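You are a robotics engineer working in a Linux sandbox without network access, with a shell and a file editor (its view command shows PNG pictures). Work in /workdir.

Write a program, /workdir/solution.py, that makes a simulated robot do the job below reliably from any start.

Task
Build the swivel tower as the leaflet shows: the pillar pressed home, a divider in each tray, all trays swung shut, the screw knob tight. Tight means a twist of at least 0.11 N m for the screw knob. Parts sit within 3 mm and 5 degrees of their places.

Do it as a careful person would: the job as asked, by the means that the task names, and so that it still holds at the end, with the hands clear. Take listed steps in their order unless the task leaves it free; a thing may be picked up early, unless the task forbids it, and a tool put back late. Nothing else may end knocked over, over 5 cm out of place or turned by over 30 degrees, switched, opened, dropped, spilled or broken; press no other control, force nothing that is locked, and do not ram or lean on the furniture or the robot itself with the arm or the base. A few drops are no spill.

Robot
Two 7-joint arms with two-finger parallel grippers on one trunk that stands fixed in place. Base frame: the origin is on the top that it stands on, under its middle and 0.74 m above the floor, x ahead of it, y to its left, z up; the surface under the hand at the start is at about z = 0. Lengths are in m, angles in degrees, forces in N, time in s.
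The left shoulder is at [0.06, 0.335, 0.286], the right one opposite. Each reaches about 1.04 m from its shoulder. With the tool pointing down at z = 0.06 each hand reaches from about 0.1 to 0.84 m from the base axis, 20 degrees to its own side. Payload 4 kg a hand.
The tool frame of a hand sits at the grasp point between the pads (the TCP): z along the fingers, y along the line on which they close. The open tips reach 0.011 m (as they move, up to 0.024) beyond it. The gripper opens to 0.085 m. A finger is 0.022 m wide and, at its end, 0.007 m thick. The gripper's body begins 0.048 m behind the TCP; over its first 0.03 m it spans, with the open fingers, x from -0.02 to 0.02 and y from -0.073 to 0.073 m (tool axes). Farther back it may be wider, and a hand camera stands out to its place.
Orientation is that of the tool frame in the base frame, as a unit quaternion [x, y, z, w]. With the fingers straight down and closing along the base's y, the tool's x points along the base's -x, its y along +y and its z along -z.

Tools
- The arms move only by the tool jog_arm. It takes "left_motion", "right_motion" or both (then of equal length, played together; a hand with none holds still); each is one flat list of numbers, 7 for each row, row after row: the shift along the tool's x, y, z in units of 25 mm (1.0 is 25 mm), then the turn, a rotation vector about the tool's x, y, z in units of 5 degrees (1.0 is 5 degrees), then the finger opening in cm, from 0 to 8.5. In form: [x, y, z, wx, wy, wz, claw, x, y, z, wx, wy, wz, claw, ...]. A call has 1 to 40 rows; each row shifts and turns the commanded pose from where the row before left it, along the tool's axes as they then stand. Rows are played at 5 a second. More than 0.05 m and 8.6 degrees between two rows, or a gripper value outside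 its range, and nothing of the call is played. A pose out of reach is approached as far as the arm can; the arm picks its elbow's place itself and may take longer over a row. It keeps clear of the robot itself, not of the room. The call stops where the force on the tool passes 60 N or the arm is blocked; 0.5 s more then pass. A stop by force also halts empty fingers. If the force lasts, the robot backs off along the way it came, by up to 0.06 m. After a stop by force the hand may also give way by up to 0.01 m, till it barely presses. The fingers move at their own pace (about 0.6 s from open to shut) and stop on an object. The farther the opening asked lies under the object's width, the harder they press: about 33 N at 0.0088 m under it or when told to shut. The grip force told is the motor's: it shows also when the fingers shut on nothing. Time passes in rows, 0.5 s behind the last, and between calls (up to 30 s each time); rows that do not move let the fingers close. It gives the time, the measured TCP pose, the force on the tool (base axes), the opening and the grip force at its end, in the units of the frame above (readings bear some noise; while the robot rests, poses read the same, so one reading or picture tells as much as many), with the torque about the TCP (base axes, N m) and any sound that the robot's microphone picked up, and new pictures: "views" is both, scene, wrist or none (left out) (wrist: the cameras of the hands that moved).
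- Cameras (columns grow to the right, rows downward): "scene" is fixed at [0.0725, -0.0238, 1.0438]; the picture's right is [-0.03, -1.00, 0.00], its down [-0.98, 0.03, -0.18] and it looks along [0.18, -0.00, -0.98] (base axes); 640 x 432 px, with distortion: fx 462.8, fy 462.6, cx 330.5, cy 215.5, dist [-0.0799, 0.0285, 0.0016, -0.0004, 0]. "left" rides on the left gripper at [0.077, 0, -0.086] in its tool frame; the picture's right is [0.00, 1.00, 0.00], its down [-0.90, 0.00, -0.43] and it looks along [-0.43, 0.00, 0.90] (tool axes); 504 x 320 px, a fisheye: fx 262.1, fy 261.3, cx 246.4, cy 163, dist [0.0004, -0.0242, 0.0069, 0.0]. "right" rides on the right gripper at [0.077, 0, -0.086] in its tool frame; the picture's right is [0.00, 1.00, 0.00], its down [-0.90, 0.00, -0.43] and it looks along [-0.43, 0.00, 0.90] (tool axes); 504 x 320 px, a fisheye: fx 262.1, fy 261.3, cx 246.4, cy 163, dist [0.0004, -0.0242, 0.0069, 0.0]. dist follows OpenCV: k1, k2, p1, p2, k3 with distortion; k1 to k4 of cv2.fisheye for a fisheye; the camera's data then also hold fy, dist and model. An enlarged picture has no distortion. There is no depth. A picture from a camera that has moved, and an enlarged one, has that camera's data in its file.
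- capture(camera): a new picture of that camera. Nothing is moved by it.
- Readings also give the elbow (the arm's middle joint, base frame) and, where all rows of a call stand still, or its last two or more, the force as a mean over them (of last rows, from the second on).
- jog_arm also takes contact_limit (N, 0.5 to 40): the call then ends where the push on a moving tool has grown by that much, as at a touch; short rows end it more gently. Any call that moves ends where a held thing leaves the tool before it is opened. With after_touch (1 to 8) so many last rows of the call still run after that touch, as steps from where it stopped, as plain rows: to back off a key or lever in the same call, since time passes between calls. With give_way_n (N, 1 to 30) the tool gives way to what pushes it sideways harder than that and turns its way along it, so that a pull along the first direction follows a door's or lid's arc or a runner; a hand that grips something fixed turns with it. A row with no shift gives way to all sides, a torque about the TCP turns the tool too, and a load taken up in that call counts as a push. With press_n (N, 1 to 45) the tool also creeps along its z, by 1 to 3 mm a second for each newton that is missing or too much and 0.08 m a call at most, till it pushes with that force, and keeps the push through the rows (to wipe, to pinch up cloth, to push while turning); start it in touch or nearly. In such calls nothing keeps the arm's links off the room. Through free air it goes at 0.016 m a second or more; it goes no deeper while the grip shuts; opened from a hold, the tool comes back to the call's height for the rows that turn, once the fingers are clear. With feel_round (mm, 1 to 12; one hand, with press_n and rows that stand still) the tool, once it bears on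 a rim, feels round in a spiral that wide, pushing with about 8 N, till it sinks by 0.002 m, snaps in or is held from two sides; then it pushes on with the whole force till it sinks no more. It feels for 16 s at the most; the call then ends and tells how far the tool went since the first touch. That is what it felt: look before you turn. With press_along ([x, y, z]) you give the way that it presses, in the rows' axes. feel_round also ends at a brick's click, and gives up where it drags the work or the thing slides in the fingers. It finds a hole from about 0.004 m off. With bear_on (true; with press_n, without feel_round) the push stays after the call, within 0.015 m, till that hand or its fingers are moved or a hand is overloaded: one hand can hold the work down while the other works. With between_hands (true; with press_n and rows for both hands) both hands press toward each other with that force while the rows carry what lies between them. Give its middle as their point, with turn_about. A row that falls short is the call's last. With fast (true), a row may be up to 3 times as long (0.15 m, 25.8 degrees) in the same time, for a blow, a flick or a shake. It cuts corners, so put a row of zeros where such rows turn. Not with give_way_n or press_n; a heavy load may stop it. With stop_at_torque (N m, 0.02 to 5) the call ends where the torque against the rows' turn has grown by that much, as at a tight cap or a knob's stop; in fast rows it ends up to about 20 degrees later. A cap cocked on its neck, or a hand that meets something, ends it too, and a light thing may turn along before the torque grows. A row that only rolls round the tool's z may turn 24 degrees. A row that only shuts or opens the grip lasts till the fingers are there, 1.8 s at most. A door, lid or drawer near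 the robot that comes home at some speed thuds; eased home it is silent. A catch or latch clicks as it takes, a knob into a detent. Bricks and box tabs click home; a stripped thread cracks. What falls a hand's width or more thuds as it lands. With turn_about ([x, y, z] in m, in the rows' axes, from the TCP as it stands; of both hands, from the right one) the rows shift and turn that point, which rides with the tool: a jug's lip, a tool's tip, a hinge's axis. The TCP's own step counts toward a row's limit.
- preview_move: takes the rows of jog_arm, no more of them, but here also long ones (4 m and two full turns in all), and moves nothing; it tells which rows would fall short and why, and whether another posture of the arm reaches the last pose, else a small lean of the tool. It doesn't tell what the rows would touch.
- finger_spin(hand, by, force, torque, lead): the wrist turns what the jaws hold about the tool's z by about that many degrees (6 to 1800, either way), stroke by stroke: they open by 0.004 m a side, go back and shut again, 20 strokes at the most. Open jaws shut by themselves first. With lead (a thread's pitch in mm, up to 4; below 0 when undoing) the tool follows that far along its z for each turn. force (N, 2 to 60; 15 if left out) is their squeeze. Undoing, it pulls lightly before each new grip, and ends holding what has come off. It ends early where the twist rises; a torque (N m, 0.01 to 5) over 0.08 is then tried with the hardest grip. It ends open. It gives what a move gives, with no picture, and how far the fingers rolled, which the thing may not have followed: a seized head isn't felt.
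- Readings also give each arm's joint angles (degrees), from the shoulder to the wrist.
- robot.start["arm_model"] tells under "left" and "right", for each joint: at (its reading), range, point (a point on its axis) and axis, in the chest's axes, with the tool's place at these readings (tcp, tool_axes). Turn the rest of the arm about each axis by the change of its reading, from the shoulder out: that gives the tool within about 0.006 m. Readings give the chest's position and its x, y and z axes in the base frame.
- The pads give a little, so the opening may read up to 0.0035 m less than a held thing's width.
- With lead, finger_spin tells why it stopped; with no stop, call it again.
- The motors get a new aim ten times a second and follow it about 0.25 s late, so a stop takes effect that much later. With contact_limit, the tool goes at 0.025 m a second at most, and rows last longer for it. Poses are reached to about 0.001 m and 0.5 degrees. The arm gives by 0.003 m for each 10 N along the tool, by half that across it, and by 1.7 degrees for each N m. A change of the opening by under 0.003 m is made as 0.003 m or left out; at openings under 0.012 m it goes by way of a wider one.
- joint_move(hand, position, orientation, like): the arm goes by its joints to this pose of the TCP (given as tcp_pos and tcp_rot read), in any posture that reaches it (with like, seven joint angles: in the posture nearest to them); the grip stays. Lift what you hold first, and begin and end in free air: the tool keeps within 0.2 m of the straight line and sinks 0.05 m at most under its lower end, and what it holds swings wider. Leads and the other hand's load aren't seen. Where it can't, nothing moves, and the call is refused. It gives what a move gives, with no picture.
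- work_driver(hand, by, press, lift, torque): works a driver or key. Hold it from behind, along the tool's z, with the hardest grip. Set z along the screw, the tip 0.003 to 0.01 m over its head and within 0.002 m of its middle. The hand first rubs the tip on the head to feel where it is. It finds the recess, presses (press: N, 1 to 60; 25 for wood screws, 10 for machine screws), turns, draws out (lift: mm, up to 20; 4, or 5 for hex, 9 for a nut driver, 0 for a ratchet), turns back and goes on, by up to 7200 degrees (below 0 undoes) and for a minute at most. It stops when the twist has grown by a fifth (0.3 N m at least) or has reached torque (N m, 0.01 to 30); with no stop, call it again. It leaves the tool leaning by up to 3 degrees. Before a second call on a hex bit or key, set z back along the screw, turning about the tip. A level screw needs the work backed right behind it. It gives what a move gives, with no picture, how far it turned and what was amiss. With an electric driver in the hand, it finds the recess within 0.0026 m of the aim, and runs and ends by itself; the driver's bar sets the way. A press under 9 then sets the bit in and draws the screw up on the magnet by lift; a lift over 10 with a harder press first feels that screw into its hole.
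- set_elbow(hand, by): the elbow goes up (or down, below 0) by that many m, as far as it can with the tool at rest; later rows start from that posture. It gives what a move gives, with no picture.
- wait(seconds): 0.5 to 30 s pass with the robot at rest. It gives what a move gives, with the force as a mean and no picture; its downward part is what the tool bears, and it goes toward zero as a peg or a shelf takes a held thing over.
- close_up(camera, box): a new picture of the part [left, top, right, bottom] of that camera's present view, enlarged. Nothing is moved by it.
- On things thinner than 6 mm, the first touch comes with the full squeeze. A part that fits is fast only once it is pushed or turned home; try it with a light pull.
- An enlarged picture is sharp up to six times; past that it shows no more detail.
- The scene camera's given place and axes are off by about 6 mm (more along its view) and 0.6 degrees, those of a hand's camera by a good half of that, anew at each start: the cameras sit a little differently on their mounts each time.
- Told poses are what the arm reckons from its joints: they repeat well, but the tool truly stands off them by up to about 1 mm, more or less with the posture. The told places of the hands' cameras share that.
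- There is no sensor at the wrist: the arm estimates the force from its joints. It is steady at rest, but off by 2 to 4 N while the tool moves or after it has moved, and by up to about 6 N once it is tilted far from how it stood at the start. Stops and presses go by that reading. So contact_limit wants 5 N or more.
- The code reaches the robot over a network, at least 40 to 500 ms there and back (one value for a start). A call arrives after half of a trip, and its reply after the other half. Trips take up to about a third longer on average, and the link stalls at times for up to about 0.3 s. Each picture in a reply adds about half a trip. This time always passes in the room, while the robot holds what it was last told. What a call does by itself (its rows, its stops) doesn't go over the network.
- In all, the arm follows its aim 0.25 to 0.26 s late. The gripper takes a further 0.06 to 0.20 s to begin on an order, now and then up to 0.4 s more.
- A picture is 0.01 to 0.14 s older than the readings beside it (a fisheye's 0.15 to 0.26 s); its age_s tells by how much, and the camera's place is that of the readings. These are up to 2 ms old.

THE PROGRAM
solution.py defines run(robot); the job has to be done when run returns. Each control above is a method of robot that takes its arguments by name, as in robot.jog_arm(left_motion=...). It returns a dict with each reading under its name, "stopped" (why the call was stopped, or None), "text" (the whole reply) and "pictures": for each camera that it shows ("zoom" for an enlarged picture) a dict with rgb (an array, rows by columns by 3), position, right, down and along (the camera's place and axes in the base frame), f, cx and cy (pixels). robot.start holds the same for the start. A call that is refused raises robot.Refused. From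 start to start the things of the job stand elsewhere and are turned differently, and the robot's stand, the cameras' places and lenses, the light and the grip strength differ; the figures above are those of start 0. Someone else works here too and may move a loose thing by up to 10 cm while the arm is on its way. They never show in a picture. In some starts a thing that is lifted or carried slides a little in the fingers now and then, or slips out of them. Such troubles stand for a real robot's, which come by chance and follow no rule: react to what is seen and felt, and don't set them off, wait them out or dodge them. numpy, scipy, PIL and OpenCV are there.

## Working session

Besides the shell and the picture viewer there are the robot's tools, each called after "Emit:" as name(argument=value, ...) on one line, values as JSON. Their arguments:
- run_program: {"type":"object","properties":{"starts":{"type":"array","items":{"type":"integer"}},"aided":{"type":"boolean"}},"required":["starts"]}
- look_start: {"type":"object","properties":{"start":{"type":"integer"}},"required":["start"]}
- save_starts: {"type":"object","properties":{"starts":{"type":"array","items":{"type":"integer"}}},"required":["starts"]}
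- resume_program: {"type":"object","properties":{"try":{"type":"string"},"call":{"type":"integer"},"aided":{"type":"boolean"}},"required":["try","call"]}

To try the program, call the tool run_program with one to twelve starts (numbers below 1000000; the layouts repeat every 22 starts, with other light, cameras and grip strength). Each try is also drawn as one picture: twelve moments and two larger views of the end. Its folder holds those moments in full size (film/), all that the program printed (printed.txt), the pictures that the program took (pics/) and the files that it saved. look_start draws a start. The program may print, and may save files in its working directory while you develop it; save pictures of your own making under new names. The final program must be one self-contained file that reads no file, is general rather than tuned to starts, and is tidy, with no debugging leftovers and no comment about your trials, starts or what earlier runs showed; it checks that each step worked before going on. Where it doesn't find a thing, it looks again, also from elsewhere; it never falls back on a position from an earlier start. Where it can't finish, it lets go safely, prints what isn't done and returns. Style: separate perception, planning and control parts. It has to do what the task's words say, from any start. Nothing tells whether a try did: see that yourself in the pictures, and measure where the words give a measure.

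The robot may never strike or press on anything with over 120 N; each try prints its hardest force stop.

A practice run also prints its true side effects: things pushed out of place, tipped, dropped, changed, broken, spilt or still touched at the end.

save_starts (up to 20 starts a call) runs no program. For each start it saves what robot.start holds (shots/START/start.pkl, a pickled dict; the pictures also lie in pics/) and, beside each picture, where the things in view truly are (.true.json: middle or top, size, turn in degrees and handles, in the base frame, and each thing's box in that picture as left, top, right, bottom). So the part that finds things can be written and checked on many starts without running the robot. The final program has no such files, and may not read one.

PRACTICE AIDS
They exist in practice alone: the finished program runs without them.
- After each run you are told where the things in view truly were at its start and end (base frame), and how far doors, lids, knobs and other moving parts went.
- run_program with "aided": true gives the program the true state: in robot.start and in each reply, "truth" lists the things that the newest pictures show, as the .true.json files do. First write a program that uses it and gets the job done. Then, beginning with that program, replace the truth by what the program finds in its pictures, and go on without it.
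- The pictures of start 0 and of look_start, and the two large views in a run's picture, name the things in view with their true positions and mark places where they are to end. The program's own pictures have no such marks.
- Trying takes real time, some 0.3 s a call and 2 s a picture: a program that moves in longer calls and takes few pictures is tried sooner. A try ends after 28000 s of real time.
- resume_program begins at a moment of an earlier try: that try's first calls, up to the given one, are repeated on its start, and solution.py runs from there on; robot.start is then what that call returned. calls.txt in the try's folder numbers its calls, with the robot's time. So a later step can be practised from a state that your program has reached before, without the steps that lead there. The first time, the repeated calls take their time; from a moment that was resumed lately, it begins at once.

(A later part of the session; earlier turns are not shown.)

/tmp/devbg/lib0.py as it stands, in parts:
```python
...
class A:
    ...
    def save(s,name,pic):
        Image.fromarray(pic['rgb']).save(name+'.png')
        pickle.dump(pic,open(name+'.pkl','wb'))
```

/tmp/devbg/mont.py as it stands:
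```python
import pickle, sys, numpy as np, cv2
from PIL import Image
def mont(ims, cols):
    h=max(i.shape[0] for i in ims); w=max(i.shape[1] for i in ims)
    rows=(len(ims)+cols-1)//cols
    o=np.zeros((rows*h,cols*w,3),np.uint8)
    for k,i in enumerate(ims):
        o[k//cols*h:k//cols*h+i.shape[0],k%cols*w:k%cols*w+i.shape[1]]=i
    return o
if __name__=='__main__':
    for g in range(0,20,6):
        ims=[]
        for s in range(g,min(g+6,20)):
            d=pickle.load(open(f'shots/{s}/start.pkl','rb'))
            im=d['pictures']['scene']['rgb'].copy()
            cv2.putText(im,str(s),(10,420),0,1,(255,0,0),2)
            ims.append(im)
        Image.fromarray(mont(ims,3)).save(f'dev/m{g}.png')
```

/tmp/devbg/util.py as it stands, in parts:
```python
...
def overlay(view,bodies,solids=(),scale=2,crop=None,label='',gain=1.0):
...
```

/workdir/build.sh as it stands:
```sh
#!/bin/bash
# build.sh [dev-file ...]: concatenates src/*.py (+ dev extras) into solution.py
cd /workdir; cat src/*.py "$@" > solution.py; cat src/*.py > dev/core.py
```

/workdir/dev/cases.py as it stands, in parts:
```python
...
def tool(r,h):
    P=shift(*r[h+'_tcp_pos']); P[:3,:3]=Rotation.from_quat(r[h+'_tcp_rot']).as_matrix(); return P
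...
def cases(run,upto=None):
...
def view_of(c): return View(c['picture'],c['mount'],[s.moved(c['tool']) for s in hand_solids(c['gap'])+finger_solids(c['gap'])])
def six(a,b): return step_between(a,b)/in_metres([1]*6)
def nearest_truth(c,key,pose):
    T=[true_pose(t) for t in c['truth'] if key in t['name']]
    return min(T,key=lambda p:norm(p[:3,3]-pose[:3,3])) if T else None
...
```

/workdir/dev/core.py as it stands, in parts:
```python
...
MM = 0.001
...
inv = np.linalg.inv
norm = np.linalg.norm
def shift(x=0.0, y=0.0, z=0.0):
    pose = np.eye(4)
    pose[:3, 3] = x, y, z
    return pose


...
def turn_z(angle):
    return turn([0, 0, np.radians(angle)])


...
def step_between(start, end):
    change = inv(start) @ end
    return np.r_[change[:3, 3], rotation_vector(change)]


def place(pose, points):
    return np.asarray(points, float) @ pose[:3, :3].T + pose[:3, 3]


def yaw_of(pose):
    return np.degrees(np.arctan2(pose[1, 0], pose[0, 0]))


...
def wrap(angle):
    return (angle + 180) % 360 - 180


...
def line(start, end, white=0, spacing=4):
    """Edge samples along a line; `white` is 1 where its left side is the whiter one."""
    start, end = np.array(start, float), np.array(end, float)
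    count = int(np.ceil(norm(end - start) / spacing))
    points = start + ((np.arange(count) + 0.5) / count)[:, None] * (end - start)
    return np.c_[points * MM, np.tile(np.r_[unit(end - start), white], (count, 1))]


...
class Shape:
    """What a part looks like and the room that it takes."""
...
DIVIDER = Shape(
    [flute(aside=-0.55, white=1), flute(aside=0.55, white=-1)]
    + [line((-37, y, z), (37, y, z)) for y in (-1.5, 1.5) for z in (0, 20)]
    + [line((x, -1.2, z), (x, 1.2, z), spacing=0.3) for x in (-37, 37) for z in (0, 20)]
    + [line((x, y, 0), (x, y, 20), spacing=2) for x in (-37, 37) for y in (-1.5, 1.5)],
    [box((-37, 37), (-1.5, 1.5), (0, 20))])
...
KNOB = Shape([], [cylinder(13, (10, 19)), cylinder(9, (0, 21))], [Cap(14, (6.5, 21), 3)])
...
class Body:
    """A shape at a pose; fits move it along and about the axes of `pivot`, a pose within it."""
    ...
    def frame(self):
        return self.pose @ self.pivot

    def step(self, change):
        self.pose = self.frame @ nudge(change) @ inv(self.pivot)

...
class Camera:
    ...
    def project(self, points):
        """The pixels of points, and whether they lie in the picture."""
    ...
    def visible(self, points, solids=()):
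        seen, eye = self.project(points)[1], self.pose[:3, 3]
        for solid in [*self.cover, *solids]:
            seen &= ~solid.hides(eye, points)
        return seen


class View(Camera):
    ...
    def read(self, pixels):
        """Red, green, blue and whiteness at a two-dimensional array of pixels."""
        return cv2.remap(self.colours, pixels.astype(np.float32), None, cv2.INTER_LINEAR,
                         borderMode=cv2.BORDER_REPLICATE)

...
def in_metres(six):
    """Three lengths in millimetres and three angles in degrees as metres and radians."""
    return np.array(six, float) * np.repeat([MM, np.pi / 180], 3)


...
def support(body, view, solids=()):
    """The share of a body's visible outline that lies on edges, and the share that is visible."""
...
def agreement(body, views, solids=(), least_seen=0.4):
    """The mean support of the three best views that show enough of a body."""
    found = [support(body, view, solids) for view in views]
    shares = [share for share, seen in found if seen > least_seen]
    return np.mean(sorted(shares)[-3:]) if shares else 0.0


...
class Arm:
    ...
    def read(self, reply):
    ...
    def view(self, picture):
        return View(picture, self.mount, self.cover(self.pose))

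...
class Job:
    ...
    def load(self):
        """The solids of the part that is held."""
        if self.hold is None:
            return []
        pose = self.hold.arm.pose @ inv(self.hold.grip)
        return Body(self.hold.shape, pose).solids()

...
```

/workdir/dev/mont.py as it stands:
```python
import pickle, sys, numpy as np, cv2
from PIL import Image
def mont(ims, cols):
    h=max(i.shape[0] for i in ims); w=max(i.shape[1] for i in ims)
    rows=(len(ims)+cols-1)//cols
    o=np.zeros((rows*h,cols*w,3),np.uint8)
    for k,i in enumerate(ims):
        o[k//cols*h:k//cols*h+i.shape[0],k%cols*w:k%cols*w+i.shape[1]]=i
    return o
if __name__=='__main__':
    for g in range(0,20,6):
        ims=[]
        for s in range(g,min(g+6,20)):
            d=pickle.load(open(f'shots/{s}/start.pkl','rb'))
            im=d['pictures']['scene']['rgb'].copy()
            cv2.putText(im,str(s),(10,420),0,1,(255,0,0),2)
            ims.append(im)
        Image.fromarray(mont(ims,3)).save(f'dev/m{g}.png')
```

```bash
cd /workdir/dev && cat > r7.py <<'E'
"""r7.py run from: knob calls with relative angle and torque."""
from util import *; from replay import *
log=load(f'/workdir/runs/{sys.argv[1]}/log.pkl')
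for n in eval(sys.argv[2]):
    name,kw,r=log[n]
    if name!='jog_arm' or isinstance(r,str): continue
    h='left' if 'left_motion' in kw else 'right'; T={t['name']:t for t in r.get('truth',[])}; k,f=T.get('screw knob'),T.get('tower foot') or T.get('tower lid')
    print(n,h[0],'press' if 'press_n' in kw else '     ',f"t{r['clock']:.0f}",(np.array(r[h+'_tcp_pos'])/MM).round(1),f"g{r[h+'_finger_gap']/MM:.0f}",np.round(r[h+'_wrist_force']).astype(int),'Tz',r[h+'_ft_torque'][2],(r['stopped'] or '')[26:50],r.get('heard',''),k and f and (np.round(np.array(k['centre'])/MM).astype(int).tolist(),k['tilt'],round(wrap(k['yaw']-f['yaw'])),f['yaw']))
E
python r7.py 016_start0 'range(1,22)'; python r7.py 016_start0 'range(-46,0)'
```

```text
1 l       t488 [206.7  16.9 207.1] g27 [ 1  0 -1] Tz -0.2   ([207, 17, 186], 0, -79, 17.0)
3 l       t490 [253.4 -13.  193.1] g27 [ 1 -1  0] Tz -0.24   ([254, -13, 172], 0, -79, 17.0)
5 l       t492 [253.3 -13.  193.3] g27 [ 2 -1  0] Tz -0.23   ([254, -13, 172], 0, -79, 17.0)
6 l       t493 [252.8 -12.8 208.5] g27 [ 0 -1 -2] Tz -0.41   ([253, -12, 188], 0, -79, 17.0)
7 l       t494 [252.9 -12.8 208.3] g27 [ 1 -1 -2] Tz -0.41   ([253, -12, 187], 0, -79, 17.0)
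8 l       t496 [208.4  15.6 207.9] g27 [ 1  0 -1] Tz -0.35   ([209, 16, 187], 0, -79, 17.0)
10 l       t498 [253.7 -13.  193.5] g27 [0 0 0] Tz -0.23   ([254, -13, 173], 0, -79, 17.0)
12 l       t499 [251.1 -14.7 187.8] g27 [1 0 1] Tz -0.22   ([251, -14, 167], 0, -79, 17.0)
13 l       t501 [251.  -14.4 180.5] g27 [-1  1  4] Tz -0.21   ([251, -14, 160], 0, -78, 17.0)
14 l press t508 [252.7 -13.8 179.6] g27 [-3 -1  6] Tz -0.21   ([251, -14, 159], 0, 84, 16.0)
15 l       t509 [252.6 -13.8 179.5] g37 [ 0  0 -1] Tz -0.23   ([251, -14, 159], 0, 84, 16.0)
16 l       t511 [254.  -13.5 207.2] g37 [-1  0 -2] Tz -0.22   ([251, -14, 159], 0, 84, 16.0)
17 l       t512 [253.8 -13.  226.7] g37 [ 0  0 -2] Tz -0.3   ([251, -14, 159], 0, 84, 16.0)
19 l       t517 [252.4 -13.2 210.3] g44 [ 0  0 -1] Tz -0.26   ([251, -14, 159], 0, 84, 16.0)
20 l       t518 [253.  -12.9 186.4] g44 [0 0 0] Tz -0.33   ([251, -14, 159], 0, 84, 16.0)
21 l       t521 [252.6 -13.2 186.6] g44 [1 0 0] Tz -0.3   ([251, -14, 159], 0, 84, 16.0)
-46 l       t631 [253.   -9.7 173.4] g40 [ 1 -1 -1] Tz -0.32   ([253, -10, 155], 0, 81, 15.0)
-45 l       t632 [256.2  -8.7 176.7] g40 [ 0  0 -1] Tz -0.24   ([253, -10, 155], 0, 81, 15.0)
-44 l       t637 [255.3  -9.1 176.6] g40 [ 0 -1  0] Tz -0.32   ([253, -10, 155], 0, 81, 15.0)
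-43 l       t638 [254.6  -9.1 175.8] g40 [ 0 -1 -1] Tz -0.29   ([253, -10, 155], 0, 81, 15.0)
-42 l       t639 [254.3  -8.8 175.8] g28 [0 1 0] Tz -0.3   ([254, -9, 155], 0, 82, 15.0)
-41 l press t649 [253.8  -9.2 173. ] g27 [-4  0 12] Tz -0.33   ([254, -9, 154], 0, -160, 15.0)
-39 l       t652 [253.8  -9.1 172.9] g40 [ 0 -1  0] Tz -0.37   ([254, -9, 154], 0, -160, 15.0)
-38 l       t653 [255.2  -6.8 175.8] g40 [ 0  0 -1] Tz -0.25   ([254, -9, 154], 0, -160, 15.0)
-37 l       t657 [255.2  -6.9 175.7] g40 [0 0 0] Tz -0.26   ([254, -9, 154], 0, -160, 15.0)
-36 l       t658 [255.4  -8.1 174.8] g40 [0 0 1] Tz -0.23   ([254, -9, 154], 0, -160, 15.0)
-35 l       t659 [255.2  -7.9 174.8] g28 [-1  1  0] Tz -0.24   ([254, -9, 154], 0, -158, 14.0)
-34 l press t664 [254.8  -9.6 172.4] g27 [-2 -2  9] Tz -0.11   ([254, -9, 154], 0, 75, 14.0)
-32 l press t667 [254.5  -9.7 172.3] g27 [-2 -2 12] Tz -0.19   ([254, -9, 154], 0, 51, 14.0)
-30 l press t670 [254.4  -9.5 172.3] g27 [-4 -2 13] Tz -0.2   ([254, -9, 154], 0, 27, 14.0)
-28 l press t673 [254.   -9.1 172. ] g27 [-4  0 12] Tz -0.18   ([254, -8, 154], 0, 3, 14.0)
-26 l press t676 [253.9  -8.7 172. ] g27 [-3  0 12] Tz -0.27   ([254, -8, 154], 0, -21, 14.0)
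-24 l press t678 [254.   -8.3 172. ] g27 [-3 -1 12] Tz -0.31   ([255, -8, 154], 0, -38, 14.0)
-22 l       t681 [254.   -8.2 171.9] g40 [ 1 -1  0] Tz -0.34   ([255, -8, 154], 0, -39, 14.0)
-21 l       t682 [254.8  -7.  175.6] g40 [0 0 0] Tz -0.24   ([255, -8, 154], 0, -39, 14.0)
-20 l       t686 [254.8  -7.1 175.4] g40 [ 0  1 -1] Tz -0.22   ([255, -8, 154], 0, -39, 14.0)
-19 l       t688 [256.1  -7.2 173.3] g40 [ 0 -1 -1] Tz -0.15   ([255, -8, 154], 0, -39, 14.0)
-18 l       t689 [255.3  -7.1 174.2] g40 [ 1  0 -1] Tz -0.17   ([255, -8, 154], 0, -39, 14.0)
-17 l       t690 [255.5  -6.9 174.2] g28 [ 1  0 -1] Tz -0.15   ([254, -8, 154], 0, -38, 14.0)
-16 l press t692 [255.7  -7.2 172.5] g27 [ 0  0 10] Tz -0.29   ([254, -8, 154], 0, -54, 14.0)
-14 l press t695 [255.9  -7.7 172.2] g27 [ 0  1 11] Tz -0.13   ([254, -8, 154], 0, -77, 14.0)
-12 l press t698 [255.8  -7.8 168.6] g28 [ 0 -1  9] Tz -0.1   ([254, -8, 154], 0, -78, 12.0)
-10 l       t700 [255.8  -7.7 168.6] g40 [0 0 0] Tz -0.18   ([254, -8, 154], 0, -78, 12.0)
-9 l       t701 [255.   -6.7 173.8] g40 [ 0  0 -3] Tz -0.35   ([254, -8, 154], 0, -78, 12.0)
-8 l       t703 [255.4  -6.5 173.3] g40 [0 1 0] Tz -0.31   ([254, -8, 154], 0, -78, 12.0)
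-7 l       t704 [256.5  -6.4 174.3] g40 [ 1  0 -1] Tz -0.31   ([254, -8, 154], 0, -78, 12.0)
-6 l       t706 [256.2  -6.1 174.3] g28 [0 1 0] Tz -0.36   ([255, -8, 154], 0, -78, 12.0)
-5 l press t708 [255.4  -7.1 170.5] g27 [-1  0  0] Tz -0.34 d): the torque grew by t  ([254, -8, 154], 0, -78, 12.0)
-3 l       t710 [255.9  -7.  170.5] g40 [1 0 0] Tz -0.34   ([254, -7, 154], 0, -78, 12.0)
-2 l       t711 [255.8  -6.7 179.6] g40 [-1  0 -3] Tz -0.23   ([254, -7, 154], 0, -78, 12.0)
-1 l       t712 [256.   -7.  259.6] g40 [ 1 -1 -2] Tz -0.34   ([254, -7, 154], 0, -78, 12.0)
```

```bash
cd /workdir/dev && cat > t22.py <<'E'
from cases import *
cs=[c for c in cases('016_start0',20) if c['shape']=='KNOB']; ims=[]
for c in cs:
    v=view_of(c); T=nearest_truth(c,'knob',c['after']); b=Body(KNOB,c['after'])
    print(c['n'],c['caller'],round(agreement(b,[v],[],0.08),2),'before',(c['before'][:3,3]/MM).round(1),'after',(c['after'][:3,3]/MM).round(1),'truth',(T[:3,3]/MM).round(1))
    ims.append(overlay(v,[b],c['solids'],scale=0.83,gain=1.3,label=f"{c['n']} {c['caller']}"))
save(ims,3)
E
python t22.py
```

```text
4 measure_hold 0.34 before [253.5 -13.1 161.8] after [257.2 -12.1 162. ] truth [254. -13. 161.]
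11 measure_hold 0.73 before [253.8 -13.1 162.2] after [255.3 -11.9 162.1] truth [254. -13. 162.]
18 inspect 0.72 before [252.2 -13.6 150.3] after [252.4 -13.5 147.2] truth [251. -14. 149.]
```

View /workdir/dev/v.png

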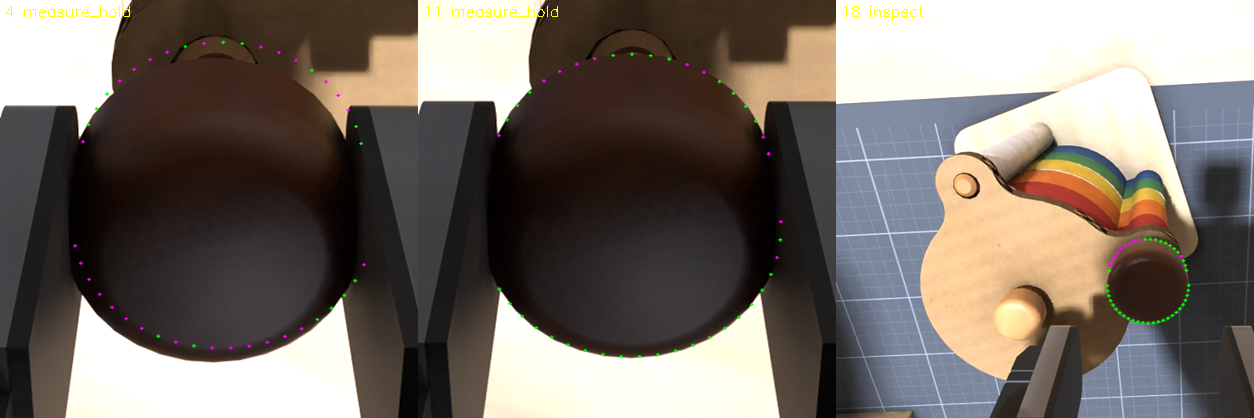

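```bash
cd /workdir/dev && cat > r6.py <<'E'
"""r6.py run...: slips of a run, and slides (truth) of held parts in the tool frame."""
from util import *; from replay import *
from cases import tool
for run in sys.argv[1:]:
    log=load(f'/workdir/runs/{run}/log.pkl'); held=None; lifts=0; print(run)
    for n,(name,kw,r) in enumerate(log):
        if name not in('jog_arm','joint_move') or isinstance(r,str): continue
        h='left' if 'left_motion' in kw or kw.get('hand')=='left' else 'right'; claw=kw[h+'_motion'][-1] if name=='jog_arm' else (0 if held else 1); P=tool(r,h); p=P[:3,3]
        if held and h!=held['h']: continue
        if claw==0 and held is None and r.get('truth'):
            t=min(r['truth'],key=lambda t:norm(np.array(t['centre'])-p+[0,0,0.02])); held=dict(name=t['name'],t=r['clock'],p=p,h=h,rel=place(inv(P),t['centre']),tilt=t['tilt'],n=n); lifts+=1
        if 'left the tool' in (r['stopped'] or ''):
            c=[t for t in r.get('truth',[]) if held and t['name']==held['name']]
            t=min(c,key=lambda t:norm(np.array(t['centre'][:2])-p[:2])) if c else None
            print('  SLIP lift',lifts,'call',n,held and held['name'],held and f"{r['clock']-held['t']:.1f}s",(p/MM).round(),'from',held and (held['p']/MM).round(),r.get('heard',''),'->',t and (t['centre'],t['yaw'],t['tilt'])); held=held and dict(held,gone=True)
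        elif claw==0 and held and not held.get('gone') and 'contact_limit' not in kw and 'press_n' not in kw:
            c=[t for t in r.get('truth',[]) if t['name']==held['name']]
            if c:
                t=min(c,key=lambda t:norm(np.array(t['centre'])-place(P,held['rel']))); rel=place(inv(P),t['centre'])
                if norm(rel-held['rel'])>1.8*MM and norm(rel-held['rel'])<0.03: print('  slide lift',lifts,'call',n,held['name'],f"{r['clock']-held['t']:.1f}s",((rel-held['rel'])/MM).round(1),'tilt',t['tilt']); held['rel']=rel
        if claw>0: held=None
    print('  lifts',lifts)
E
python r6.py 010_start0 010_start2 010_start5 010_start12 009_start5 009_start12
```

```text
010_start0
  lifts 17
010_start2
  slide lift 4 call 88 blue round tray 8.2s [-7.3  0.  25.6] tilt 0
  SLIP lift 5 call 103 green round tray 2.9s [277. 290.  84.] from [277. 290.  37.]  -> ([0.252, 0.328, 0.012], 59.0, 0)
  slide lift 8 call 164 yellow round tray 4.5s [-0.5  0.8  1.9] tilt 1
  SLIP lift 14 call 293 white divider 4.3s [147.  26. 213.] from [198.  15. 152.]  -> ([0.196, 0.016, 0.052], -144.0, 0)
  lifts 14
010_start5
  slide lift 14 call 327 tower lid 17.8s [-1.  -0.4 -1.9] tilt 6
  lifts 14
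010_start12
  slide lift 4 call 88 green round tray 22.9s [ 1.8  0.3 -0.3] tilt 0
  slide lift 8 call 168 orange round tray 10.6s [-0.3  2.1 -0. ] tilt 0
  slide lift 9 call 193 white divider 20.9s [-0.4  2.2  0.1] tilt 0
  slide lift 14 call 314 tower lid 6.2s [-0.7 -0.2 -2.1] tilt 1
  slide lift 16 call 362 tower lid 11.6s [ 0.  -0.5 -2.4] tilt 5
  lifts 16
009_start5
  lifts 3
009_start12
  slide lift 4 call 80 green round tray 17.3s [ 1.9  0.5 -0.2] tilt 0
  lifts 5
```

```bash
cd /workdir && ./build.sh dev/rec.py && cd dev && cat > t23.py <<'E'
from cases import *
def flute_contrast(divider, view, solids, steps):
    """Per step and sample: how much lighter the wave is than its mirror image."""
    x=np.arange(-44.5,44.6,1.0); y=1.2*np.sin(-2*np.pi/7.77*x)
    light,dark=(np.c_[x,s*y,0*x+20]*MM for s in (1,-1))
    keep=(abs(y)>0.6)&view.visible(place(divider.pose,light),solids)&(abs(abs(x)-37)>1.2)
    shades=[]
    for points in (light,dark):
        points=place(inv(divider.pivot),points[keep])
        moved=place(divider.frame,points+steps[:,None,:3]+np.cross(steps[:,None,3:],points))
        shades.append(view.read(view.project(moved)[0])[...,:3].mean(2))
    return x[keep],(shades[0]-shades[1])/(shades[0]+shades[1]+10)
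def grid(span,tick):
    return in_metres(list(itertools.product(*[np.linspace(-s,s,2*int(np.ceil(s/t))+1) for s,t in zip(span,tick)])))
def fit(b,view,solids,span,lam=0.02,ends=0.0):
    start=b.frame; tick=np.array((1,0.6,1,1,2,0.8)); span=np.array(span,float); soft=in_metres([3,6,2,1,2.5,3])
    for sp,tk in ((span,tick),(np.minimum(span,tick*1.0),tick/3),(np.minimum(span,tick/3),tick/9)):
        steps=grid(sp,tk); x,c=flute_contrast(b,view,solids,steps)
        inside=abs(x)<37
        if inside.sum()<12: return 0,0
        sc=(c[:,inside].sum(1)-sum(np.maximum(c[:,s*x>37].sum(1),0) for s in (1,-1)))/inside.sum()
        far=(((steps+step_between(start,b.frame))/soft)**2).sum(1)
        k=np.argmax(sc*(1-lam*far)); b.step(steps[k])
    ci=c[k,inside]
    return sc[k], ci.mean()/np.sqrt((ci**2).mean()+0.02**2)
if __name__=='__main__':
  ims=[]
  for run in ('010_start0','010_start2','010_start5','010_start12'):
    for c in cases(run):
        if c['shape']=='DIVIDER' and c['caller'][:4] in sys.argv[1]:
            v=view_of(c); b=Body(DIVIDER,c['before'],c['pivot'])
            span={'look_again':(4,9,0,0,0,1.6),'measure_hold':(6,2.4,4,0,10,0),'inspect':(1,3,4,0,0,4.8)}[c['caller']]
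            t0=time.time(); sc,t=fit(b,v,c['solids'],span)
            T=nearest_truth(c,'divider',b.pose); T=T if abs(wrap(yaw_of(T)-yaw_of(b.pose)))<90 else T@turn_z(180)
            print(run[9:],c['n'],c['caller'][:4],f'{sc:.2f} {t:.2f} {support(b,v,c["solids"])[0]:.2f} {time.time()-t0:.1f}s','move',six(c['before'],b.pose).round(1)[[0,1,2,4,5]],'vs truth',six(T,b.pose).round(1)[[0,1,2]],'old',six(T,c['after']).round(1)[[0,1,2]])
E
python t23.py meas
```

```text
0 63 meas 0.44 0.91 0.41 1.1s move [-2.2  0.1 -0.7  0.7 -0. ] vs truth [-2.4  0.5 -0.7] old [-2.   0.4 -0.5]
0 66 meas 0.43 0.90 0.39 0.4s move [-0.2  0.1 -0.2  0.   0. ] vs truth [-2.1  0.1 -0.6] old [-2.   0.  -0.3]
0 104 meas 0.49 0.96 0.48 0.5s move [-1.6 -0.6  1.1 -0.2  0. ] vs truth [-2.8 -0.1  0.1] old [-4.  -0.1  0.8]
0 107 meas 0.44 0.91 0.35 0.4s move [-3.7  0.1 -2.4 -0.7  0. ] vs truth [-7.6  0.2 -1.6] old [-2.3  0.1 -0.2]
0 143 meas 0.47 0.95 0.46 0.5s move [-0.3  0.2 -0.6 -0.4  0. ] vs truth [-2.  -0.1 -1.1] old [-2.1  0.  -1.1]
0 146 meas 0.48 0.95 0.45 0.7s move [-0.2 -0.3 -0.6  0.  -0. ] vs truth [-2.3 -0.3 -1.3] old [-2.1 -0.1 -0.5]
0 186 meas 0.45 0.92 0.34 0.8s move [-0.7  0.7 -0.3 -0.2 -0. ] vs truth [-0.3  1.   0.3] old [-0.4  1.4 -0.1]
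0 189 meas 0.45 0.94 0.30 0.7s move [-1.2 -0.5 -1.3  0.4 -0. ] vs truth [-2.5  0.4 -2.3] old [-1.   0.9 -0.7]
0 227 meas 0.44 0.93 0.35 0.5s move [-0.8  0.5 -0.7  0.4 -0. ] vs truth [-0.9  1.1 -0.8] old [-0.   1.4 -0. ]
0 230 meas 0.44 0.92 0.30 0.7s move [-0.5 -0.5 -0.3 -0.4  0. ] vs truth [-0.7  0.8 -0.2] old [-0.1  1.2  0.4]
2 64 meas 0.45 0.85 0.41 0.9s move [ 0.5 -0.4 -0.8  0.2  0. ] vs truth [-1.4 -0.4 -1.1] old [-1.2 -0.6 -1.2]
2 67 meas 0.41 0.85 0.37 0.4s move [-0.2  0.1 -0.2  0.2  0. ] vs truth [-1.7 -0.3 -1.4] old [-1.6 -0.5 -0.8]
2 87 meas 0.42 0.84 0.40 0.5s move [-0.7  0.3  0.7 -0.7  0. ] vs truth [ 1.1  0.2 -2.3] old [ 0.7  0.3 -0.4]
2 90 meas 0.42 0.86 0.39 0.6s move [ 0.5  0.   0.1 -1.8 -0. ] vs truth [ 1.7  0.3 -0.5] old [ 1.   0.5 -0.7]
2 148 meas 0.41 0.83 0.37 0.3s move [-0.1  0.9  1.6  0.  -0. ] vs truth [-0.6  0.4  1.2] old [0.2 0.8 0.8]
2 151 meas 0.42 0.78 0.29 0.2s move [-1.3  0.   0.2  0.2  0. ] vs truth [-1.1  1.1  1.2] old [-1.8  1.3  1.7]
2 190 meas 0.43 0.78 0.49 0.3s move [ 2.5  1.   1.1 -0.9  0. ] vs truth [2.4 1.3 0. ] old [-1.   1.4  1.7]
2 193 meas 0.48 0.86 0.29 0.3s move [-2.  -0.2  0.6  0.4  0. ] vs truth [-2.9  1.2  2.2] old [0.  1.3 0.8]
2 231 meas 0.42 0.88 0.36 0.5s move [ 0.  -0.5  1.1  0.  -0. ] vs truth [-2.8 -1.3  0.7] old [-2.6 -1.3  0.6]
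2 234 meas 0.51 0.96 0.29 0.5s move [-0.2 -0.2  0.2 -0.  -0. ] vs truth [-2.2 -1.3  0.8] old [-1.  -1.5  2.1]
2 273 meas 0.44 0.89 0.38 0.5s move [-1.  -0.5  0.3 -0.  -0. ] vs truth [-2.4 -1.7 -0.3] old [-1.3 -1.7  0.9]
2 276 meas 0.52 0.96 0.31 0.7s move [-0.4 -0.2  0.2 -0.7  0. ] vs truth [-1.6 -1.5  1.8] old [-0.9 -1.6  2.4]
5 63 meas 0.29 0.70 0.37 1.0s move [-0.6  0.3  0.8  0.  -0. ] vs truth [-0.4  0.1  0.8] old [-0.5  0.3  1.3]
5 70 meas 0.28 0.69 0.42 0.9s move [ 2.1  0.1 -0.9 -0.4  0. ] vs truth [ 2.9  0.1 -1.6] old [-1.6 -0.1  1. ]
5 73 meas 0.30 0.76 0.31 0.8s move [ 0.5  0.2 -0.3  0.4  0. ] vs truth [-1.6 -0.1  1.1] old [-1.6 -0.2  1.4]
5 111 meas 0.29 0.69 0.38 0.9s move [ 2.2  0.3 -0.3  0.  -0. ] vs truth [ 2.5 -0.2 -0.4] old [ 4.6  0.1 -1.8]
5 118 meas 0.28 0.68 0.38 0.8s move [ 0.7  0.3 -0.1  0.2 -0. ] vs truth [ 1.3 -0.5 -0.5] old [ 3.5 -0.3 -2. ]
5 125 meas 0.28 0.68 0.41 0.5s move [ 0.5  0.1  0.2  0.  -0. ] vs truth [ 0.7 -0.8  0.2] old [-0.8 -1.   1.3]
5 128 meas 0.30 0.76 0.28 0.5s move [ 0.5  0.4 -0.7  0.2  0. ] vs truth [-0.4 -0.1  0.2] old [0.2 0.  0.2]
5 135 meas 0.33 0.76 0.42 0.4s move [ 0.3 -0.1 -0.6  0.2  0. ] vs truth [-0.1 -1.   0.7] old [ 2.4 -1.  -0.7]
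5 138 meas 0.30 0.72 0.32 0.8s move [-0.6  0.6  0.1 -0.2 -0. ] vs truth [ 1.6  0.2 -0.2] old [1.3 0.3 0.2]
5 174 meas 0.41 0.80 0.37 0.7s move [-0.3  0.4 -0.1  0.2  0. ] vs truth [-1.8  0.   0.2] old [-1.4  0.3 -0.3]
5 177 meas 0.36 0.66 0.40 0.4s move [-0.1 -0.3 -0.6 -0.  -0. ] vs truth [-1.6 -0.2 -0.5] old [-1.1 -0.2  2.5]
5 217 meas 0.34 0.71 0.33 0.8s move [-0.9  0.  -0.9  0.9  0. ] vs truth [-3.4  0.7 -0.8] old [-1.   0.5  1.6]
5 220 meas 0.27 0.62 0.23 0.8s move [-0.6  0.5 -0.7 -0.2  0. ] vs truth [-1.6  0.7  0.2] old [-1.3  0.8  0.2]
5 256 meas 0.30 0.67 0.33 0.6s move [-1.4  0.1 -1.1  0.9 -0. ] vs truth [-3.2  1.3 -1.1] old [-1.8  1.1 -0.4]
5 259 meas 0.30 0.66 0.32 0.9s move [-1.5  0.5 -0.7  1.1 -0. ] vs truth [-2.7  0.8 -0.6] old [-0.6  0.6  1.7]
12 64 meas 0.47 0.93 0.37 0.7s move [ 0.1 -0.7 -0.1  0.   0. ] vs truth [-0.8 -0.6 -0.6] old [-0.5 -0.7  0.1]
12 67 meas 0.42 0.88 0.36 0.8s move [-0.4  0.1 -0.4 -0.4 -0. ] vs truth [-1.5 -0.6 -0.2] old [-1.6 -0.9 -1. ]
12 108 meas 0.49 0.98 0.45 0.7s move [0.2 2.1 0.7 0.  0. ] vs truth [0.3 2.2 0.7] old [-0.4  2.2  1.1]
12 111 meas 0.51 0.97 0.35 0.5s move [ 0.6 -0.1 -0.5  0.2  0. ] vs truth [0.3 2.  0.5] old [ 1.8  2.1 -0.3]
12 147 meas 0.48 0.98 0.42 0.4s move [-0.2  2.3  0.2 -0.2  0. ] vs truth [0.1 2.2 0. ] old [ 1.5  2.2 -3.9]
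12 150 meas 0.45 0.93 0.36 0.5s move [-2.1 -0.1  1.   0.   0. ] vs truth [-1.3  2.4 -0.9] old [ 7.6  2.3 -1.6]
12 187 meas 0.34 0.74 0.40 0.4s move [-0.4 -0.7  0.7  0.2  0. ] vs truth [-0.3 -1.   0.4] old [-6.4 -1.4  2.7]
12 196 meas 0.32 0.61 0.32 0.5s move [ 5.9  0.9 -2.9 -1.8  0. ] vs truth [-1.1  0.5 -0.4] old [-0.5  0.9  0.4]
12 199 meas 0.27 0.57 0.25 0.6s move [-1.2 -0.1 -0.8 -0.4 -0. ] vs truth [-1.2  0.8 -0.1] old [-1.   1.5 -0.4]
12 206 meas 0.33 0.61 0.36 0.6s move [-0.7 -0.1 -0.7 -1.1 -0. ] vs truth [-1.2  0.7  0.2] old [-0.6  0.8  0.6]
12 209 meas 0.25 0.61 0.27 0.5s move [-1.3 -0.1 -1.3 -0.2 -0. ] vs truth [-1.4  0.5 -1.5] old [-1.   0.6 -1.2]
12 246 meas 0.37 0.79 0.37 0.4s move [-1.  -0.3 -1.7  0.9 -0. ] vs truth [-2.1 -1.4 -1.5] old [-0.8 -1.8 -0.4]
12 249 meas 0.36 0.78 0.29 0.4s move [-1.   0.1 -0.9  0.7  0. ] vs truth [-1.2 -1.1 -0.8] old [ 5.7 -1.1 -3.3]
```

```bash
cd /workdir/dev && cat > t24.py <<'E'
from t23 import *
def fit2(b,view,solids,span,soft,lam):
    start=b.frame; tick=np.array((1,0.6,1,1,2,0.8)); span=np.array(span,float); soft=in_metres(soft)
    for sp,tk in ((span,tick),(np.minimum(span,tick),tick/3)):
        steps=grid(sp,tk); x,c=flute_contrast(b,view,solids,steps)
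        inside=abs(x)<37
        sc=(c[:,inside].sum(1)-sum(np.maximum(c[:,s*x>37].sum(1),0) for s in (1,-1)))/inside.sum()
        far=np.log1p(((steps+step_between(start,b.frame))/soft)**2).sum(1)
        k=np.argmax(sc*(1-lam*far)); b.step(steps[k])
rng=np.random.default_rng(0)
C=[(run,c,view_of(c)) for run in ('010_start0','010_start2','010_start5','010_start12') for c in cases(run) if c['shape']=='DIVIDER' and c['caller']=='measure_hold']
for soft,lam in (((4,6,1.5,1,1.5,3),0.02),((4,6,1.5,1,1.5,3),0.05),((4,6,1.0,1,1.0,3),0.04),((4,6,2.5,1,1.0,3),0.05)):
  for off in ((1,0,0,0,0,0),(3,0,-3,0,0,0),(-2,0,-3,0,0,0),(0,0,0,0,4,0)):
    E=[]
    for run,c,v in C[::2]:
        T=nearest_truth(c,'divider',c['before']); T=T if abs(wrap(yaw_of(T)-yaw_of(c['before'])))<90 else T@turn_z(180)
        P=c['before'].copy(); P[:3,3]=T[:3,3]; s=np.sign((inv(P)@v.pose)[0,3])
        b=Body(DIVIDER,P.copy(),c['pivot']); b.step(in_metres(off)); fit2(b,v,[],(6,2.4,4,0,10,0),soft,lam); e=six(P,b.pose); E.append((e[0]*s,e[2],e[4]*s))
    E=np.array(E); print(soft,lam,off,'mean',E.mean(0).round(1),'sd',E.std(0).round(1),'max',abs(E).max(0).round(1))
E
python t24.py
```

```text
(4, 6, 1.5, 1, 1.5, 3) 0.02 (1, 0, 0, 0, 0, 0) mean [ 0.1 -0.3 -0.1] sd [2.7 1.  0.7] max [6.8 2.8 2. ]
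(4, 6, 1.5, 1, 1.5, 3) 0.02 (3, 0, -3, 0, 0, 0) mean [ 0.5  0.7 -0.5] sd [2.1 1.4 0.8] max [6.  3.  2.7]
(4, 6, 1.5, 1, 1.5, 3) 0.02 (-2, 0, -3, 0, 0, 0) mean [-0.4  0.5 -0.4] sd [2.3 1.4 0.9] max [7.6 2.8 2. ]
(4, 6, 1.5, 1, 1.5, 3) 0.02 (0, 0, 0, 0, 4, 0) mean [-0.4  0.3 -1.4] sd [2.5 1.1 2.3] max [ 8.2  2.9 10. ]
(4, 6, 1.5, 1, 1.5, 3) 0.05 (1, 0, 0, 0, 0, 0) mean [-0.2 -0.2 -0.1] sd [2.3 0.8 0.5] max [6.9 2.2 2. ]
(4, 6, 1.5, 1, 1.5, 3) 0.05 (3, 0, -3, 0, 0, 0) mean [ 1.1  1.4 -0.7] sd [2.1 1.1 0.7] max [6.3 3.  2.7]
(4, 6, 1.5, 1, 1.5, 3) 0.05 (-2, 0, -3, 0, 0, 0) mean [-0.1  1.2 -0.4] sd [2.3 0.9 0.6] max [7.5 2.7 2. ]
(4, 6, 1.5, 1, 1.5, 3) 0.05 (0, 0, 0, 0, 4, 0) mean [-0.2  0.3 -1.3] sd [1.2 0.9 1.6] max [4.  2.6 4. ]
(4, 6, 1.0, 1, 1.0, 3) 0.04 (1, 0, 0, 0, 0, 0) mean [-0.2 -0.2 -0.1] sd [2.3 0.8 0.4] max [6.9 2.2 2. ]
(4, 6, 1.0, 1, 1.0, 3) 0.04 (3, 0, -3, 0, 0, 0) mean [ 1.   1.3 -0.6] sd [2.1 1.1 0.7] max [6.3 3.  2.7]
(4, 6, 1.0, 1, 1.0, 3) 0.04 (-2, 0, -3, 0, 0, 0) mean [ 0.1  1.1 -0.4] sd [2.4 1.1 0.6] max [7.5 2.7 2. ]
(4, 6, 1.0, 1, 1.0, 3) 0.04 (0, 0, 0, 0, 4, 0) mean [-0.2  0.2 -1.4] sd [1.3 1.  1.7] max [4.4 4.  4. ]
(4, 6, 2.5, 1, 1.0, 3) 0.05 (1, 0, 0, 0, 0, 0) mean [-0.2 -0.2 -0.1] sd [2.2 0.9 0.4] max [6.  2.2 2. ]
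(4, 6, 2.5, 1, 1.0, 3) 0.05 (3, 0, -3, 0, 0, 0) mean [ 0.4  0.8 -0.2] sd [2.2 1.1 0.5] max [6.  2.7 2. ]
(4, 6, 2.5, 1, 1.0, 3) 0.05 (-2, 0, -3, 0, 0, 0) mean [-0.6  0.3 -0.2] sd [2.2 1.1 0.4] max [7.5 2.4 2. ]
(4, 6, 2.5, 1, 1.0, 3) 0.05 (0, 0, 0, 0, 4, 0) mean [ 0.5  0.9 -1.9] sd [1.4 1.3 1.7] max [4.8 4.  4. ]
```

```bash
cd /workdir/dev && cat > t25.py <<'E'
from t23 import *
C=[(run,c,view_of(c)) for run in ('010_start0','010_start2','010_start5','010_start12') for c in cases(run) if c['shape']=='DIVIDER' and c['caller']=='measure_hold']
ENDS=Shape([line((x,-1.2,z),(x,1.2,z),spacing=0.3) for x in (-37,37) for z in (0,20)],DIVIDER.solids)
ims=[]
for run,c,v in C[::2]:
    T=nearest_truth(c,'divider',c['before']); T=T if abs(wrap(yaw_of(T)-yaw_of(c['before'])))<90 else T@turn_z(180)
    P=c['before'].copy(); P[:3,3]=T[:3,3]; o=f"{run[9:]} {c['n']} "
    for dx in (-7.77,0,7.77):
        b=Body(DIVIDER,P@shift(dx*MM),c['pivot']); 
        for sp,tk in (((3,2.4,1,0,0,0),(0.5,0.5,1,1,1,1)),((0.5,0.5,0.5,0,0.7,0),(0.2,0.2,0.25,1,0.35,1))):
            steps=grid(sp,tk); x,cc=flute_contrast(b,v,[],steps); inside=abs(x)<37
            a=cc[:,inside].sum(1)/inside.sum(); k=a.argmax(); b.step(steps[k])
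        out=sum(np.maximum(cc[k,s*x>37].sum(),0) for s in (1,-1))/inside.sum()
        o+=f"| {six(P,b.pose)[0]:5.1f} in {a[k]:.2f} out {out:.2f} ends {support(Body(ENDS,b.pose),v)[0]:.2f} "
        if dx==0: ims.append(overlay(v,[b],[],scale=1.25,gain=1.4,label=f"{run[9:]} {c['n']}")[:,240:390])
    print(o,int(inside.sum()),int((~inside).sum()))
save(ims[::2][:16],8)
E
python t25.py
```

```text
0 63 | -10.4 in 0.38 out 0.05 ends 0.13 |  -2.5 in 0.44 out 0.00 ends 0.28 |   5.8 in 0.43 out 0.03 ends 0.04  46 5
0 104 |  -4.5 in 0.48 out 0.00 ends 0.42 |  -3.2 in 0.48 out 0.00 ends 0.42 |   6.1 in 0.45 out 0.06 ends 0.06  33 8
0 143 |  -9.7 in 0.42 out 0.05 ends 0.01 |  -1.9 in 0.46 out 0.00 ends 0.60 |   6.0 in 0.45 out 0.03 ends 0.08  46 5
0 186 |  -9.7 in 0.39 out 0.07 ends 0.04 |  -2.0 in 0.45 out 0.01 ends 0.10 |   6.9 in 0.43 out 0.02 ends 0.50  33 5
0 227 |  -9.4 in 0.40 out 0.08 ends 0.03 |  -1.5 in 0.45 out 0.01 ends 0.23 |   6.2 in 0.42 out 0.02 ends 0.47  33 5
2 64 |  -9.5 in 0.44 out 0.09 ends 0.04 |  -1.7 in 0.48 out 0.00 ends 0.33 |   6.2 in 0.41 out 0.03 ends 0.13  40 3
2 87 |  -6.8 in 0.40 out 0.02 ends 0.13 |   1.0 in 0.42 out 0.00 ends 0.26 |   8.9 in 0.37 out 0.06 ends 0.16  45 5
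2 148 |  -6.3 in 0.37 out 0.05 ends 0.06 |   0.3 in 0.44 out 0.05 ends 0.48 |   7.4 in 0.41 out 0.07 ends 0.21  24 6
2 190 |  -5.9 in 0.37 out 0.07 ends 0.07 |   2.3 in 0.44 out 0.04 ends 0.60 |   9.5 in 0.40 out 0.06 ends 0.26  26 7
2 231 |  -9.7 in 0.40 out 0.06 ends 0.11 |  -2.1 in 0.47 out 0.00 ends 0.37 |   5.3 in 0.44 out 0.04 ends 0.09  41 6
2 273 | -10.4 in 0.43 out 0.06 ends 0.13 |  -2.5 in 0.50 out 0.00 ends 0.34 |   5.2 in 0.47 out 0.04 ends 0.10  40 8
5 63 |  -6.5 in 0.28 out 0.03 ends 0.20 |   1.2 in 0.30 out 0.00 ends 0.46 |   5.3 in 0.26 out 0.07 ends 0.11  27 10
5 73 |  -5.7 in 0.31 out 0.03 ends 0.47 |   1.7 in 0.30 out 0.00 ends 0.41 |   9.4 in 0.24 out 0.04 ends 0.32  46 10
5 118 |  -5.8 in 0.30 out 0.03 ends 0.23 |   2.0 in 0.28 out 0.00 ends 0.50 |   9.6 in 0.22 out 0.04 ends 0.10  46 10
5 128 |  -6.6 in 0.29 out 0.03 ends 0.19 |   0.5 in 0.30 out 0.00 ends 0.18 |   5.0 in 0.31 out 0.04 ends 0.10  27 10
5 138 |  -5.4 in 0.31 out 0.03 ends 0.28 |   2.4 in 0.30 out 0.00 ends 0.48 |   5.1 in 0.31 out 0.00 ends 0.44  46 10
5 177 |  -9.4 in 0.33 out 0.06 ends 0.07 |  -1.8 in 0.36 out 0.00 ends 0.46 |   6.4 in 0.36 out 0.01 ends 0.26  43 4
5 220 |  -9.2 in 0.28 out 0.00 ends 0.50 |  -3.0 in 0.29 out 0.02 ends 0.27 |   5.2 in 0.25 out 0.02 ends 0.14  46 8
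5 259 | -10.1 in 0.25 out 0.04 ends 0.03 |  -1.6 in 0.29 out 0.01 ends 0.39 |   5.6 in 0.29 out 0.03 ends 0.12  46 7
12 67 |  -9.6 in 0.38 out 0.06 ends 0.06 |  -1.9 in 0.48 out 0.00 ends 0.36 |   6.4 in 0.43 out 0.04 ends 0.10  42 5
12 111 |  -6.1 in 0.44 out 0.02 ends 0.30 |   1.3 in 0.50 out 0.01 ends 0.36 |   9.3 in 0.46 out 0.06 ends 0.17  25 8
12 150 |  -8.4 in 0.38 out 0.03 ends 0.19 |  -2.0 in 0.46 out 0.01 ends 0.40 |   6.6 in 0.48 out 0.00 ends 0.40  28 8
12 196 |  -9.9 in 0.27 out 0.06 ends 0.06 |  -1.8 in 0.32 out 0.02 ends 0.21 |   9.7 in 0.05 out 0.03 ends 0.00  31 3
12 206 | -10.4 in 0.27 out 0.02 ends 0.14 |  -2.8 in 0.33 out 0.00 ends 0.34 |   5.0 in 0.32 out 0.03 ends 0.19  46 8
12 246 |  -9.3 in 0.47 out 0.09 ends 0.04 |  -2.2 in 0.44 out 0.05 ends 0.25 |   6.7 in 0.37 out 0.05 ends 0.23  35 6
```

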